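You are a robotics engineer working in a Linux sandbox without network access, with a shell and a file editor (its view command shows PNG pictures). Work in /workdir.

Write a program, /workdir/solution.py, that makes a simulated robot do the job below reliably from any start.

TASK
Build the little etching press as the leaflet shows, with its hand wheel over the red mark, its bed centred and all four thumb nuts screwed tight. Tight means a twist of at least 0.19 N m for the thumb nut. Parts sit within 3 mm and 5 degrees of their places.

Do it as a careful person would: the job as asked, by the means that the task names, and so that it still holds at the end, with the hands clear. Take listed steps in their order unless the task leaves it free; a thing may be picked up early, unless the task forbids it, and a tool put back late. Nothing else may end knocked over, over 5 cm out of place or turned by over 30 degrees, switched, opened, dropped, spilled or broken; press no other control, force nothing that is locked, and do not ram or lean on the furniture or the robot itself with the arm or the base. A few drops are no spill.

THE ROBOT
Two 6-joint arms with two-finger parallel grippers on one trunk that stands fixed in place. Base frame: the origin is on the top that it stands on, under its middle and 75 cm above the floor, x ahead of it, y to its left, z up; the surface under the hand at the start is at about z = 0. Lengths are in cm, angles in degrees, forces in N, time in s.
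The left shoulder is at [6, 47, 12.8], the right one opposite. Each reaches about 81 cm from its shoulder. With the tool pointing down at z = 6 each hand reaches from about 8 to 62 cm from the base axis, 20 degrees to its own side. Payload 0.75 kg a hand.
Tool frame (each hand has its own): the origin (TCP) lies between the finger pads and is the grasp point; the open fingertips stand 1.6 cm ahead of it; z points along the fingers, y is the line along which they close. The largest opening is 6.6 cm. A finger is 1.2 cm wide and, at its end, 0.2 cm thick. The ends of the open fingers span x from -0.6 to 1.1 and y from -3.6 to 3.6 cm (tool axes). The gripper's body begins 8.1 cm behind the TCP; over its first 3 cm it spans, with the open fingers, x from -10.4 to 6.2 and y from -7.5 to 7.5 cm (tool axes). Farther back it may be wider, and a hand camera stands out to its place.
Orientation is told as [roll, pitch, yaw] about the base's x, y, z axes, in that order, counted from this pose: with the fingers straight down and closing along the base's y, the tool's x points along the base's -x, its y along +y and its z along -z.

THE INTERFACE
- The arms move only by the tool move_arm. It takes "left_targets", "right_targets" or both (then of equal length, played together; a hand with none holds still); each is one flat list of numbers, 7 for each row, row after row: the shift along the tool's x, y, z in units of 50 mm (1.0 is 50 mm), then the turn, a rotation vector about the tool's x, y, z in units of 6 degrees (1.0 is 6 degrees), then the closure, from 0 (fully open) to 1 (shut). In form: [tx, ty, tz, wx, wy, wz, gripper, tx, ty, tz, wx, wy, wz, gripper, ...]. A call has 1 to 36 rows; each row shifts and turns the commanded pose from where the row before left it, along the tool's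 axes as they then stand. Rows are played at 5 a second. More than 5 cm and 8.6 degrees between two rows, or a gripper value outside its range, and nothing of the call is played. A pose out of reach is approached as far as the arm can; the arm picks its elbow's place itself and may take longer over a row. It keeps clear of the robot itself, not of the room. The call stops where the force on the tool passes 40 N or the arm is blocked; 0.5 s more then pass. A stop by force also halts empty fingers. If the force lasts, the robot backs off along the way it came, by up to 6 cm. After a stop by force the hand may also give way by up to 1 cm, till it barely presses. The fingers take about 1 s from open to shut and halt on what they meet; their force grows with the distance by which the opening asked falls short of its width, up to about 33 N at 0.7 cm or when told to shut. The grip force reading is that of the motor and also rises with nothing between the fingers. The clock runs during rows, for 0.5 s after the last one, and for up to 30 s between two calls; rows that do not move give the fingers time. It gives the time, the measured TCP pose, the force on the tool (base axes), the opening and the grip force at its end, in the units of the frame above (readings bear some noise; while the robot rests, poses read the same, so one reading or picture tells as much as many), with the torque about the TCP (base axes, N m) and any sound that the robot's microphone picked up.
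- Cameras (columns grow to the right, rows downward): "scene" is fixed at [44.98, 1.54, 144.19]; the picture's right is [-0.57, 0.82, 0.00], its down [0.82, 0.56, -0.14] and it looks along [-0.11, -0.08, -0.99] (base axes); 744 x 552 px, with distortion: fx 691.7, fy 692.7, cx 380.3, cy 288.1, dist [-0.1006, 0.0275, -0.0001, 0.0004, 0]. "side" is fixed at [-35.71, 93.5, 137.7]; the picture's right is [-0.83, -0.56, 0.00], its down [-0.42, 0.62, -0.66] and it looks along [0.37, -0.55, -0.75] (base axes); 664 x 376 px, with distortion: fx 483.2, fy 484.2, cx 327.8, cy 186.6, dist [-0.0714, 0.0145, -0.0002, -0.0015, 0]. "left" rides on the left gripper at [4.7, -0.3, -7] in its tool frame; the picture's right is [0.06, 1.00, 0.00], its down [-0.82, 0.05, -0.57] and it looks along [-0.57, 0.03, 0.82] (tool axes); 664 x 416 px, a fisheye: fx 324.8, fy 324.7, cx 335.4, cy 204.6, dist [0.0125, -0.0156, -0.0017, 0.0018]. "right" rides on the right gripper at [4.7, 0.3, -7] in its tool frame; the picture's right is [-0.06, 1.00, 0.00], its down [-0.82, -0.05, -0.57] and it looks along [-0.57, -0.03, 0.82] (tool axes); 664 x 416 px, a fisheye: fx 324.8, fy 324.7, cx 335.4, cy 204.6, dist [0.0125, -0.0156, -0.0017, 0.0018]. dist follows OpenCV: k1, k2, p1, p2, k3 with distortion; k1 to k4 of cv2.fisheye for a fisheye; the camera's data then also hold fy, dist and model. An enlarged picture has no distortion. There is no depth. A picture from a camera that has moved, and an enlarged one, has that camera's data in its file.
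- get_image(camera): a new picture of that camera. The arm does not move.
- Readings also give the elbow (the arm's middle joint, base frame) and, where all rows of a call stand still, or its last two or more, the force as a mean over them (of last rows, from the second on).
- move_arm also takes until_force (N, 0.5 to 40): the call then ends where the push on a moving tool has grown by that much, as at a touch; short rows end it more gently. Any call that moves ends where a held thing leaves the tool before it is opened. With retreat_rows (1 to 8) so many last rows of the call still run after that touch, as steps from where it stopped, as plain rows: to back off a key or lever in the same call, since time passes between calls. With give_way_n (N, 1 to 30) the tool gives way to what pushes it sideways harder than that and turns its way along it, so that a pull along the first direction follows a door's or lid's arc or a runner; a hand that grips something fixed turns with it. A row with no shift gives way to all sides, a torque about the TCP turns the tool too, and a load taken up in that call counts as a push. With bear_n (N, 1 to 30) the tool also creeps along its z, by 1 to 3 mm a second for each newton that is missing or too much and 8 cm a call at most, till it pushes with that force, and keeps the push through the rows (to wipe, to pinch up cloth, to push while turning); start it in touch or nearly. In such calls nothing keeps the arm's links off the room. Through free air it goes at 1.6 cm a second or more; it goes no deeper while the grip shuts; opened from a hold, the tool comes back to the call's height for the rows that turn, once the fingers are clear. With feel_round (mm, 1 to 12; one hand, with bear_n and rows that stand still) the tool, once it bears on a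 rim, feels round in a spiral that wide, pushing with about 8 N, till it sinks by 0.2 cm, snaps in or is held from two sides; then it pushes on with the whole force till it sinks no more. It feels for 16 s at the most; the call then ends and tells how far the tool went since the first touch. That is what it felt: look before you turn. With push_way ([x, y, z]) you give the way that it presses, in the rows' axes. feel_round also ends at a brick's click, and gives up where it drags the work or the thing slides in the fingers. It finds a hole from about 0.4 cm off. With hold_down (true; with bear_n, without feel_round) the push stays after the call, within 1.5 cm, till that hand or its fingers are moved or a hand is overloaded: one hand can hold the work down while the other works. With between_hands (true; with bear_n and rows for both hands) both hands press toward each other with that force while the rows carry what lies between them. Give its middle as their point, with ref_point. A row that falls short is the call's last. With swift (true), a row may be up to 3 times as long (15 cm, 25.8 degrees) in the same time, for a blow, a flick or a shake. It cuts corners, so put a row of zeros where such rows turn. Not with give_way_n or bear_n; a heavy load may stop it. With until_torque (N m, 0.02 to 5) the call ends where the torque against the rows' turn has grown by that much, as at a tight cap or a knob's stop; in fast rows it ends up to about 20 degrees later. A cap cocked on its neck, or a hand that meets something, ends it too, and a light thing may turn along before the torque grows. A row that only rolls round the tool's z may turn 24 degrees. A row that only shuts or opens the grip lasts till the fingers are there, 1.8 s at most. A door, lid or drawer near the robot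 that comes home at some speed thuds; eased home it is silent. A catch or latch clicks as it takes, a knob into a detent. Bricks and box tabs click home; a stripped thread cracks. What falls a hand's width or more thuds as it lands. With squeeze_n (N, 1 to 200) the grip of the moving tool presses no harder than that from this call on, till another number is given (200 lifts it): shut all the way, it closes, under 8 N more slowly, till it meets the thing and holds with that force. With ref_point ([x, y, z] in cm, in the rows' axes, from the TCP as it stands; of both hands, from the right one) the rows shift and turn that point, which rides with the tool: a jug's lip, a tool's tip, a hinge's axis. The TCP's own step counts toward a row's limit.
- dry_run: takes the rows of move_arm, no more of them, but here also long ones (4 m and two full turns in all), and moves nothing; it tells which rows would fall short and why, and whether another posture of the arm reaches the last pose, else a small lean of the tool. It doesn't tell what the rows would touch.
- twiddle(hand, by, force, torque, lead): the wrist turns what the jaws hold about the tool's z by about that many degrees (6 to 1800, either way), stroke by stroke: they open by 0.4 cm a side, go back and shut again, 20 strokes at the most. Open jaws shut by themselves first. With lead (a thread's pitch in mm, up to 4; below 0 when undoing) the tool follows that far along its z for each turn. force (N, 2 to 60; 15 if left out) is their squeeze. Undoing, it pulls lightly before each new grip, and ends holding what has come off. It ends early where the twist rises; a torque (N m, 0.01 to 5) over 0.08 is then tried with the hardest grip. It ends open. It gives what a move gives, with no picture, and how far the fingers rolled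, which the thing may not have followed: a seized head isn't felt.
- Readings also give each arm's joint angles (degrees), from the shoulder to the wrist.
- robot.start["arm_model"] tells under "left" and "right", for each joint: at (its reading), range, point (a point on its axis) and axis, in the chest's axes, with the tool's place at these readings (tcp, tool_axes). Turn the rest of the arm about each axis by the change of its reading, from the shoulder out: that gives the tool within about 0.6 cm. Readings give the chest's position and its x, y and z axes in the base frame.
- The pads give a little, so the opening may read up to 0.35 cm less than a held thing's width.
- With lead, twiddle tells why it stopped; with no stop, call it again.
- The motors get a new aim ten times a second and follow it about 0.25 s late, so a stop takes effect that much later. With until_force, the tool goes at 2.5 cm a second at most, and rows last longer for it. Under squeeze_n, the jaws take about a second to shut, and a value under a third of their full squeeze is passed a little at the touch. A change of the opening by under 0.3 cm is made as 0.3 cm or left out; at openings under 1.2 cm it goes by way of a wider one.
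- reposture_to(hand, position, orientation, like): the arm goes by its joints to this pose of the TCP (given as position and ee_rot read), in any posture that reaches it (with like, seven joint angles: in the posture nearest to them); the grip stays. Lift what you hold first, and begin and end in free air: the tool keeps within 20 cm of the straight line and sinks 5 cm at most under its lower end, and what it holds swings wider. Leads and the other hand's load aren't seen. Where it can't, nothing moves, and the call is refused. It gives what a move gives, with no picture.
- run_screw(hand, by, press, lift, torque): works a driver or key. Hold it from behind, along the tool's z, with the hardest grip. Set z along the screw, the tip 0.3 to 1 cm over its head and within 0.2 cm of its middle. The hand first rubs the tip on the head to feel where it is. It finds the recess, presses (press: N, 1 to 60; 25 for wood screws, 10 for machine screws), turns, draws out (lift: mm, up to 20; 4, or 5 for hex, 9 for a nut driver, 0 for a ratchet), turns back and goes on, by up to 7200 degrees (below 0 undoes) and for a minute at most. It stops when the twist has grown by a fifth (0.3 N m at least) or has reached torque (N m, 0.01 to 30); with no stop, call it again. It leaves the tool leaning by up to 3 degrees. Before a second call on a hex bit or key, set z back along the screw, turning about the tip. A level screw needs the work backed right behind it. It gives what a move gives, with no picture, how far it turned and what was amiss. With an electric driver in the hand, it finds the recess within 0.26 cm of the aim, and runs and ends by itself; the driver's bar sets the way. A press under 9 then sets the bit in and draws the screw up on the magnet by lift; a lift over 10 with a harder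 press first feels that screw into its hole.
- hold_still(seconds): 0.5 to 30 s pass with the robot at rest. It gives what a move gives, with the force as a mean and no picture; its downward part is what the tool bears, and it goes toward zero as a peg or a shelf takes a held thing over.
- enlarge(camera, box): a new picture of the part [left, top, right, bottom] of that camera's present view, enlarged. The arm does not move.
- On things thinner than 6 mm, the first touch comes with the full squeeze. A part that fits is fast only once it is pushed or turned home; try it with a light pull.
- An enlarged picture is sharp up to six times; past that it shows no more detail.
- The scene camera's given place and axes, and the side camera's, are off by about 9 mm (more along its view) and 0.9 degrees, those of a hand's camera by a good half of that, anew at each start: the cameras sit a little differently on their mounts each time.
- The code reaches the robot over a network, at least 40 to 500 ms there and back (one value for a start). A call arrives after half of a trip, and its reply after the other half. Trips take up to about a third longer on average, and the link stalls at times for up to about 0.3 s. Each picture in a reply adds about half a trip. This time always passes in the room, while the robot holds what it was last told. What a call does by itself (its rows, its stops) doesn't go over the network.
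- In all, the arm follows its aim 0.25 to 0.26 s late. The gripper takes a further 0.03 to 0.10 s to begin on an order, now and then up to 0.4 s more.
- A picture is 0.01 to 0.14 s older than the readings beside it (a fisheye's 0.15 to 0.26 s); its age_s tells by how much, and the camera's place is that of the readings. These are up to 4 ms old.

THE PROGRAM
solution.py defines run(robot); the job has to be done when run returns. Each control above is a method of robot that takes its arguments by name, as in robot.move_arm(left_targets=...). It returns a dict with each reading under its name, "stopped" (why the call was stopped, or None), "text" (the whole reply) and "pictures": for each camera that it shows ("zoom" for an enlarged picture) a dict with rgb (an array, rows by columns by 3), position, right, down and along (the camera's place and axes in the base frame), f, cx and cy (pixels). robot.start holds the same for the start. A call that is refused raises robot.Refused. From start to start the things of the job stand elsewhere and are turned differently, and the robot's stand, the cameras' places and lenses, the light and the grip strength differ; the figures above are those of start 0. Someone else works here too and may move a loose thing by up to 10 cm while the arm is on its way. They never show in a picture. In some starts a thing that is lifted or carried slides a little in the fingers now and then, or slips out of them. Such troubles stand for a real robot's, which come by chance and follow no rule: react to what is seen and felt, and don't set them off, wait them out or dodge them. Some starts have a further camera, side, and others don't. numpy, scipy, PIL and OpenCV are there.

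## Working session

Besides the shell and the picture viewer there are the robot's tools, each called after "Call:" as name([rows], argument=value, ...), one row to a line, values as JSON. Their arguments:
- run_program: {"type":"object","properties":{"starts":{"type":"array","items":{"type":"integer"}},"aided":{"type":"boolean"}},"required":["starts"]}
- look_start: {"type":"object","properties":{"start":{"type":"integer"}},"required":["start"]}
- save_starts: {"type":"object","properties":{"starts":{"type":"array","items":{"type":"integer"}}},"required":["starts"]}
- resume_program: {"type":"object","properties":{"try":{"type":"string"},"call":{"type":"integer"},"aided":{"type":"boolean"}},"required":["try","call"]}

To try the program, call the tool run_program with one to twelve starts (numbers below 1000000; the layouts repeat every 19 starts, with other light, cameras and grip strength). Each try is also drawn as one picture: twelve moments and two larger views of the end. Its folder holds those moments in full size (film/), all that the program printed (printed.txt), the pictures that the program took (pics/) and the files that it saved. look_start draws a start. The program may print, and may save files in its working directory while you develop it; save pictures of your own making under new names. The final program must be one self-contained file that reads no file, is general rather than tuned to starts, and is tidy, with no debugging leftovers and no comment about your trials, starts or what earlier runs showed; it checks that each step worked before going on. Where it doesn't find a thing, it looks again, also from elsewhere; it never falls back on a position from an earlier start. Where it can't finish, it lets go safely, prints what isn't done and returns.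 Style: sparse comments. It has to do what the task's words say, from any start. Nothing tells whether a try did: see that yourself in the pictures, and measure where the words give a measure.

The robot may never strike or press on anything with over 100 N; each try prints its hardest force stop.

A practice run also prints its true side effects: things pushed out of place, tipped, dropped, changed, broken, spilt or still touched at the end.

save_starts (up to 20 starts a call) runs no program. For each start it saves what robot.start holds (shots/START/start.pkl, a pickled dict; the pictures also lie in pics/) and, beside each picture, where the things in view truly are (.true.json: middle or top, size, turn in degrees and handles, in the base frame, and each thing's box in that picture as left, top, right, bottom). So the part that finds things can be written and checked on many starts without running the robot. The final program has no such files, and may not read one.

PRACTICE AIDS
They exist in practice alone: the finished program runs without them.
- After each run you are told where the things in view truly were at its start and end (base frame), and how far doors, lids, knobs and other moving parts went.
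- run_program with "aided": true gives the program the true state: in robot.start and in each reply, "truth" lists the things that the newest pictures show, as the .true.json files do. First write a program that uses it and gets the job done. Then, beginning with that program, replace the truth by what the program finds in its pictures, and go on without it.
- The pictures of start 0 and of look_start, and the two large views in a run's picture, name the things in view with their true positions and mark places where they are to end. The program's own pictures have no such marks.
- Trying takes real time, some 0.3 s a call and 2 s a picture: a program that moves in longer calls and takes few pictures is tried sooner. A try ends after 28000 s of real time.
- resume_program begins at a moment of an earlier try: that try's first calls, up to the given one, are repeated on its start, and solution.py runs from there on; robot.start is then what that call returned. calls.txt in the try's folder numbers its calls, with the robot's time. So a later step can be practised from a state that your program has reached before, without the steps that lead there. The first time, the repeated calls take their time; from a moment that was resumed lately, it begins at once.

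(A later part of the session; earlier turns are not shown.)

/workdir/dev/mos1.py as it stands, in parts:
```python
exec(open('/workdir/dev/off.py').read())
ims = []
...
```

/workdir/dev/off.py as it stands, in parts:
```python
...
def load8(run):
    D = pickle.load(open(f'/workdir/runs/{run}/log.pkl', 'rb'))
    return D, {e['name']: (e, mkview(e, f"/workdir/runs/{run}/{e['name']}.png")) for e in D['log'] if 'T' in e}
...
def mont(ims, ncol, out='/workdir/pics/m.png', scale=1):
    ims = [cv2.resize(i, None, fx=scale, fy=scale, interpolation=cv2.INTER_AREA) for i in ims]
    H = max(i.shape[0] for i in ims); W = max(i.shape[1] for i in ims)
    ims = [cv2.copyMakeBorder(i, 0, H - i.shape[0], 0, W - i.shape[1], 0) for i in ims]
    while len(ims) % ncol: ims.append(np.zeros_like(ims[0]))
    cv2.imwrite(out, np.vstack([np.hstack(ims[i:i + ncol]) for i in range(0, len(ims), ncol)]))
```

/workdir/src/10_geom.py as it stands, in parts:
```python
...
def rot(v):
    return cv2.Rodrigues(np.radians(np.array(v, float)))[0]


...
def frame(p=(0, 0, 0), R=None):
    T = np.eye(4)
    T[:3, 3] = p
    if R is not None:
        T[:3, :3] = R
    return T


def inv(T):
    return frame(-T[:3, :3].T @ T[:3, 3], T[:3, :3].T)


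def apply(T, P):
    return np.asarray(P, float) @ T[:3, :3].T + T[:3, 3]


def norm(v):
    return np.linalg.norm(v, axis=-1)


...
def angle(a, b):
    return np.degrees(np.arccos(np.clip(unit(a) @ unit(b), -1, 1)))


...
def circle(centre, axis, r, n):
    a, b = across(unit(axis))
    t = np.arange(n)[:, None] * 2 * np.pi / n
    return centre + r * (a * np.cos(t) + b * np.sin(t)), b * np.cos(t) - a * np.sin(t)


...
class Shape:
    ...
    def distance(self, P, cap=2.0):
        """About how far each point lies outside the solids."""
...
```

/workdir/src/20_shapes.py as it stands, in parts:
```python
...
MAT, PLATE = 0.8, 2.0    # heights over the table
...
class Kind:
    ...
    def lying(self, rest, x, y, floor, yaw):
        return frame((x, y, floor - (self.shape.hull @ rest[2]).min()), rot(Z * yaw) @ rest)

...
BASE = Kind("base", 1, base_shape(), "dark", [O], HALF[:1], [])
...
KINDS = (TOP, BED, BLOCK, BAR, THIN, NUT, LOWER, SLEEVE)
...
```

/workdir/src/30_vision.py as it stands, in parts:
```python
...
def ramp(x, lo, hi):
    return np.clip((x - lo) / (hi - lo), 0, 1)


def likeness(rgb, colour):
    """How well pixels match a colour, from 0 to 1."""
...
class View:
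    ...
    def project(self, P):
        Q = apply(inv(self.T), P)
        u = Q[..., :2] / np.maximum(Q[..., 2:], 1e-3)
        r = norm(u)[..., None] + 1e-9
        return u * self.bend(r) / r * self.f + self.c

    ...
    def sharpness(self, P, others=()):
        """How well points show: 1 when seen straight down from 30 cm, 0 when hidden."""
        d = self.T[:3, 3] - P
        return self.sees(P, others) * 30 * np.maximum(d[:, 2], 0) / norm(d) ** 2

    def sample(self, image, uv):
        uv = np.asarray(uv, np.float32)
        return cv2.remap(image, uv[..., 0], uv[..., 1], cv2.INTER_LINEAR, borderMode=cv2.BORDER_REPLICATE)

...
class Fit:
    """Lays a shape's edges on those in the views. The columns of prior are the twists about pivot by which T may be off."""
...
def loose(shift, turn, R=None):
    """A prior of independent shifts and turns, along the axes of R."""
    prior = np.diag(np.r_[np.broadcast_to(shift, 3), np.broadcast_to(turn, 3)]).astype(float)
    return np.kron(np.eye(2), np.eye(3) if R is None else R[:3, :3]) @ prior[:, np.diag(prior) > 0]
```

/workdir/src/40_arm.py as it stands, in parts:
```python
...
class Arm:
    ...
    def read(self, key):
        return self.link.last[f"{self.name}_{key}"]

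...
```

```bash
cd /workdir && cat > src/35_find.py <<'E'

# ---------------------------------------------------------------- finding things

def disc(diameter):
    return cv2.getStructuringElement(cv2.MORPH_ELLIPSE, (int(diameter / Chart.STEP) | 1,) * 2)


class Chart:
    """The table from above, pieced together from views. Rows run along x and columns along y."""

    STEP, ORIGIN, SIZE = 0.16, np.array([-6.0, -64.0]), (425, 800)

    def __init__(self, views):
        self.views = views
        self.grid = np.dstack([self.ORIGIN + self.STEP * np.indices(self.SIZE).transpose(1, 2, 0), np.full(self.SIZE, 1.5)])
        total, weights = np.zeros(self.grid.shape, np.float32), np.zeros(self.SIZE, np.float32)
        coarse = self.grid[2::5, 2::5]
        for view in views:
            sharp = view.sharpness(coarse.reshape(-1, 3)).reshape(coarse.shape[:2])
            inside = ramp(cv2.distanceTransform((sharp > 0).astype(np.uint8), cv2.DIST_L2, 3), 1, 4)
            weight = cv2.resize((inside * sharp ** 6).astype(np.float32), self.SIZE[::-1]) ** 2
            total += view.sample(view.smooth, view.project(self.grid)) * weight[..., None]
            weights += weight
        self.rgb, self.shown = total / (weights[..., None] + 1e-20), weights > 1e-9
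        inner = cv2.erode(self.shown.astype(np.uint8), disc(0.8))
        self.grain = [cv2.GaussianBlur(layer * inner, (0, 0), 0.8) for layer in self.edges(np.sqrt(self.rgb + 6) * 10, 4.0)]

    @classmethod
    def cell(cls, P):
        cells = np.clip(np.round((P[..., :2] - cls.ORIGIN) / cls.STEP), 0, np.array(cls.SIZE) - 1)
        return tuple(np.moveaxis(np.nan_to_num(cells).astype(int), -1, 0))

    @staticmethod
    def edges(image, knee):
        """Edge strength, up to 1, times the cosine and the sine of twice its direction."""
        gx, gy = (np.atleast_3d(cv2.Sobel(image, cv2.CV_32F, *d, scale=1 / 8)) for d in ((1, 0), (0, 1)))
        xx, yy, xy = (gx * gx).sum(2), (gy * gy).sum(2), (gx * gy).sum(2)
        return np.array([xx - yy, 2 * xy]) / (xx + yy + knee ** 2)

    def paint(self, image, shape, T, origin):
        for planes, _, _ in shape.solids:
            own = shape.hull[(shape.hull @ planes[:, :3].T + planes[:, 3]).max(1) < 1e-6]
            cells = (apply(T, own)[:, 1::-1] - origin[::-1]) / self.STEP
            cv2.fillConvexPoly(image, cv2.convexHull(np.round(16 * cells).astype(np.int32)), 1, shift=4)
        return image

    def apart(self, placed):
        """How far each cell lies from the placed shapes, seen from above."""
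        image = np.zeros(self.SIZE, np.uint8)
        for shape, T in placed:
            self.paint(image, shape, T, self.ORIGIN)
        return cv2.distanceTransform(1 - image, cv2.DIST_L2, 5) * self.STEP

    def ground(self, B):
        """Which cells are table top, and their heights. The mat is known by the colour round the base."""
        def region(mask, width):
            mask = cv2.morphologyEx(mask.astype(np.uint8), cv2.MORPH_OPEN, disc(width))
            labels = cv2.connectedComponents(mask)[1]
            return (labels == labels[self.cell(B[:3, 3])]).astype(np.uint8)

        hue = np.log(cv2.medianBlur(self.rgb.astype(np.uint8), 7) + 8.0)
        hue -= hue.mean(2, keepdims=True)
        apart = self.apart([(BASE.shape, B)])
        to_mat = norm(hue - np.median(hue[(apart > 1) & (apart < 2.5) & self.shown], 0))
        to_wood = norm(hue - np.median(hue[(to_mat > 0.2) & (apart < 20) & self.shown], 0))
        mat = region((to_mat < np.minimum(to_wood, 0.2)) & self.shown | (apart < 1), 2.2)
        cv2.fillConvexPoly(mat, np.round(cv2.boxPoints(cv2.minAreaRect(cv2.findNonZero(mat)))).astype(np.int32), 1)
        table = region((to_wood < np.minimum(to_mat, 0.22)) & self.shown | (cv2.dilate(mat, disc(1.5)) > 0), 1.2)
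        return cv2.morphologyEx(table, cv2.MORPH_CLOSE, disc(9)) > 0, np.where(apart == 0, PLATE, MAT * mat)

    def guesses(self, kind, rest, free, count):
        """Where the outline of a kind fits best: x, y and yaw."""
        colour = (likeness(self.rgb, kind.colour) * free).astype(np.float32)
        n = int(norm(kind.shape.hull @ rest[:2].T).max() / self.STEP) + 4
        scores, yaws = [], kind.yaws(rest, 15 if n < 15 else 7.5)
        for yaw in yaws:
            patch = self.paint(np.zeros((2 * n + 1,) * 2, np.float32), kind.shape, frame(R=rot(Z * yaw) @ rest), np.full(2, -n * self.STEP))
            pattern = self.edges(cv2.GaussianBlur(patch, (0, 0), 0.8), 0.25)
            outline = sum(cv2.filter2D(a, -1, b) for a, b in zip(self.grain, pattern / np.hypot(*pattern).sum()))
            scores.append((outline + 0.05) * cv2.filter2D(colour, -1, patch / patch.sum()) ** 2)
        best, found = np.max(scores, 0) * free, []
        for _ in range(count):
            i, j = np.unravel_index(best.argmax(), self.SIZE)
            if best[i, j] > 0.06:
                found.append((*self.grid[i, j, :2], yaws[np.argmax([score[i, j] for score in scores])]))
            cv2.circle(best, (int(j), int(i)), max(9, n // 2), 0, -1)
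        return found

    def find(self, kind, count, table, heights, known):
        """The poses of up to count things of a kind, apart from the known shapes."""
        free = table & self.shown & (self.apart(known) > 0.3)
        fits, found = [], []
        for rest in kind.rests:
            for (x, y, yaw), more in itertools.product(self.guesses(kind, rest, free, count + 3), kind.yaws(rest, 180)):
                T = kind.lying(rest, x, y, heights[self.cell(np.array([x, y]))], yaw + more)
                worth = [view.sharpness(apply(T, kind.shape.hull), known).mean() for view in self.views]
                views = [self.views[i] for i in np.argsort(worth)[:-4:-1] if worth[i] > 0.4 * max(worth)]
                fits.append(Fit(views, kind.shape, T, loose((0.4, 0.4, 0.35), (4, 4, 5)), others=known))
        for fit in sorted(fits, key=lambda fit: -fit.score):
            core = apply(fit.T, 0.6 * kind.shape.skin)
            if fit.score > 0.36 and all(kind.shape.distance(apply(inv(T), core)).min() > 0.1 for T in found):
                found.append(fit.T)
        return found[:count]
E
cat > dev/det1.py <<'E'
exec(open('/workdir/dev/off.py').read())
ims = []
for run in sys.argv[1:]:
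    D, V = load8(run); views = [v for n, (e, v) in V.items() if '_cal' in n or '_sur' in n]; B = D['B']
    t0 = time.time(); C = Chart(views); table, H = C.ground(B); print('chart', time.time() - t0)
    known = [(BASE.shape, B)]; F0 = Fit.__init__; fits = []
    def rec(self, *a, **k): F0(self, *a, **k); fits.append(self)
    Fit.__init__ = rec
    for kind in KINDS:
        t0 = time.time(); fits.clear(); Ts = C.find(kind, kind.count, table, H, known); known += [(kind.shape, T) for T in Ts]
        rest = max([f.score for f in fits if all(norm(f.T[:2, 3] - T[:2, 3]) > 2 for T in Ts)] + [0])
        print(kind.name, f'{time.time() - t0:.1f}s', 'next', round(rest, 2), *[f"| {[f.score for f in fits if f.T is T][0]:.2f} {T[:3, 3].round(1)} {angle(T[:3, 2], Z):.0f}" for T in Ts])
    Fit.__init__ = F0
    im = C.rgb[..., ::-1].astype(np.uint8).copy(); im[~table] //= 3
    for m, c in ((H > 0, (255, 0, 0)), (C.apart(known) == 0, (0, 0, 255))): cv2.drawContours(im, cv2.findContours(m.astype(np.uint8), cv2.RETR_LIST, cv2.CHAIN_APPROX_NONE)[0], -1, c, 1)
    ims.append(im[::-1, ::-1])
mont(ims, 1)
E
python3 dev/det1.py 008_start17 008_start3
```

```text
chart 1.2361342906951904
top roller 5.0s next 0.19 | 0.54 [ 40.5 -34.6   3.7] 1
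bed 2.1s next 0.26 | 0.90 [ 34.8 -19.    1.4] 1
bearing block 10.6s next 0.35 | 0.76 [45.2 37.3  0.7] 90 | 0.73 [27.8 21.7  2.2] 2 | 0.68 [30.2 11.   2.2] 1 | 0.65 [52.  21.6  1.7] 9
bridge bar 4.6s next 0.37 | 0.80 [27.5 35.9  1. ] 7 | 0.73 [27.8 26.7  1.3] 1
thin roller 1.9s next 0 | 0.67 [36.3 27.2  1.8] 2 | 0.66 [42.3 27.2  1.8] 0
thumb nut 2.9s next 0 | 0.73 [ 18.6 -15.5   0.9] 0 | 0.69 [ 37.9 -48.8   0.8] 1 | 0.69 [ 29.9 -53.    0.6] 1 | 0.54 [ 30.9 -34.    1.7] 1
lower roller 1.9s next 0.43 | 0.61 [38.3 12.2  2.5] 0
sleeve 1.8s next 0.36 | 0.63 [ 24.  -31.9   1.5] 1 | 0.57 [ 19.8 -43.7   0.9] 1 | 0.55 [ 20.4 -38.1   0.4] 4 | 0.48 [ -5.7 -20.4   1.5] 90
chart 1.0684821605682373
top roller 4.0s next 0.2 | 0.52 [ 40.5 -29.8   3.8] 0
bed 1.8s next 0.17 | 0.73 [ 37.1 -15.    1.4] 2
bearing block 10.3s next 0.32 | 0.69 [47.7 29.   2.1] 1 | 0.63 [48.8 15.2  2.3] 2 | 0.56 [20.8 21.2  1.9] 9 | 0.53 [31.2 24.7  2.1] 1
bridge bar 4.4s next 0.34 | 0.80 [28.5 42.1  0.6] 3 | 0.72 [28.2 33.5  1.2] 2
thin roller 1.8s next 0 | 0.63 [42.5 32.2  1.6] 0 | 0.62 [36.4 32.3  2. ] 1
thumb nut 2.7s next 0 | 0.72 [ 36.7 -49.    0.7] 1 | 0.71 [ 27.9 -45.2   0.6] 1 | 0.66 [ 34.4 -23.    1.7] 1 | 0.54 [ 27.9 -35.1   1.6] 2
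lower roller 1.9s next 0.34 | 0.42 [39.1 17.   2.6] 0
sleeve 1.9s next 0.45 | 0.74 [  7.5 -31.8   0.6] 2 | 0.65 [47.   1.4  1.4] 1 | 0.62 [ 48.4 -31.1   1.5] 1 | 0.47 [ 21.2 -33.    0.5] 89
```

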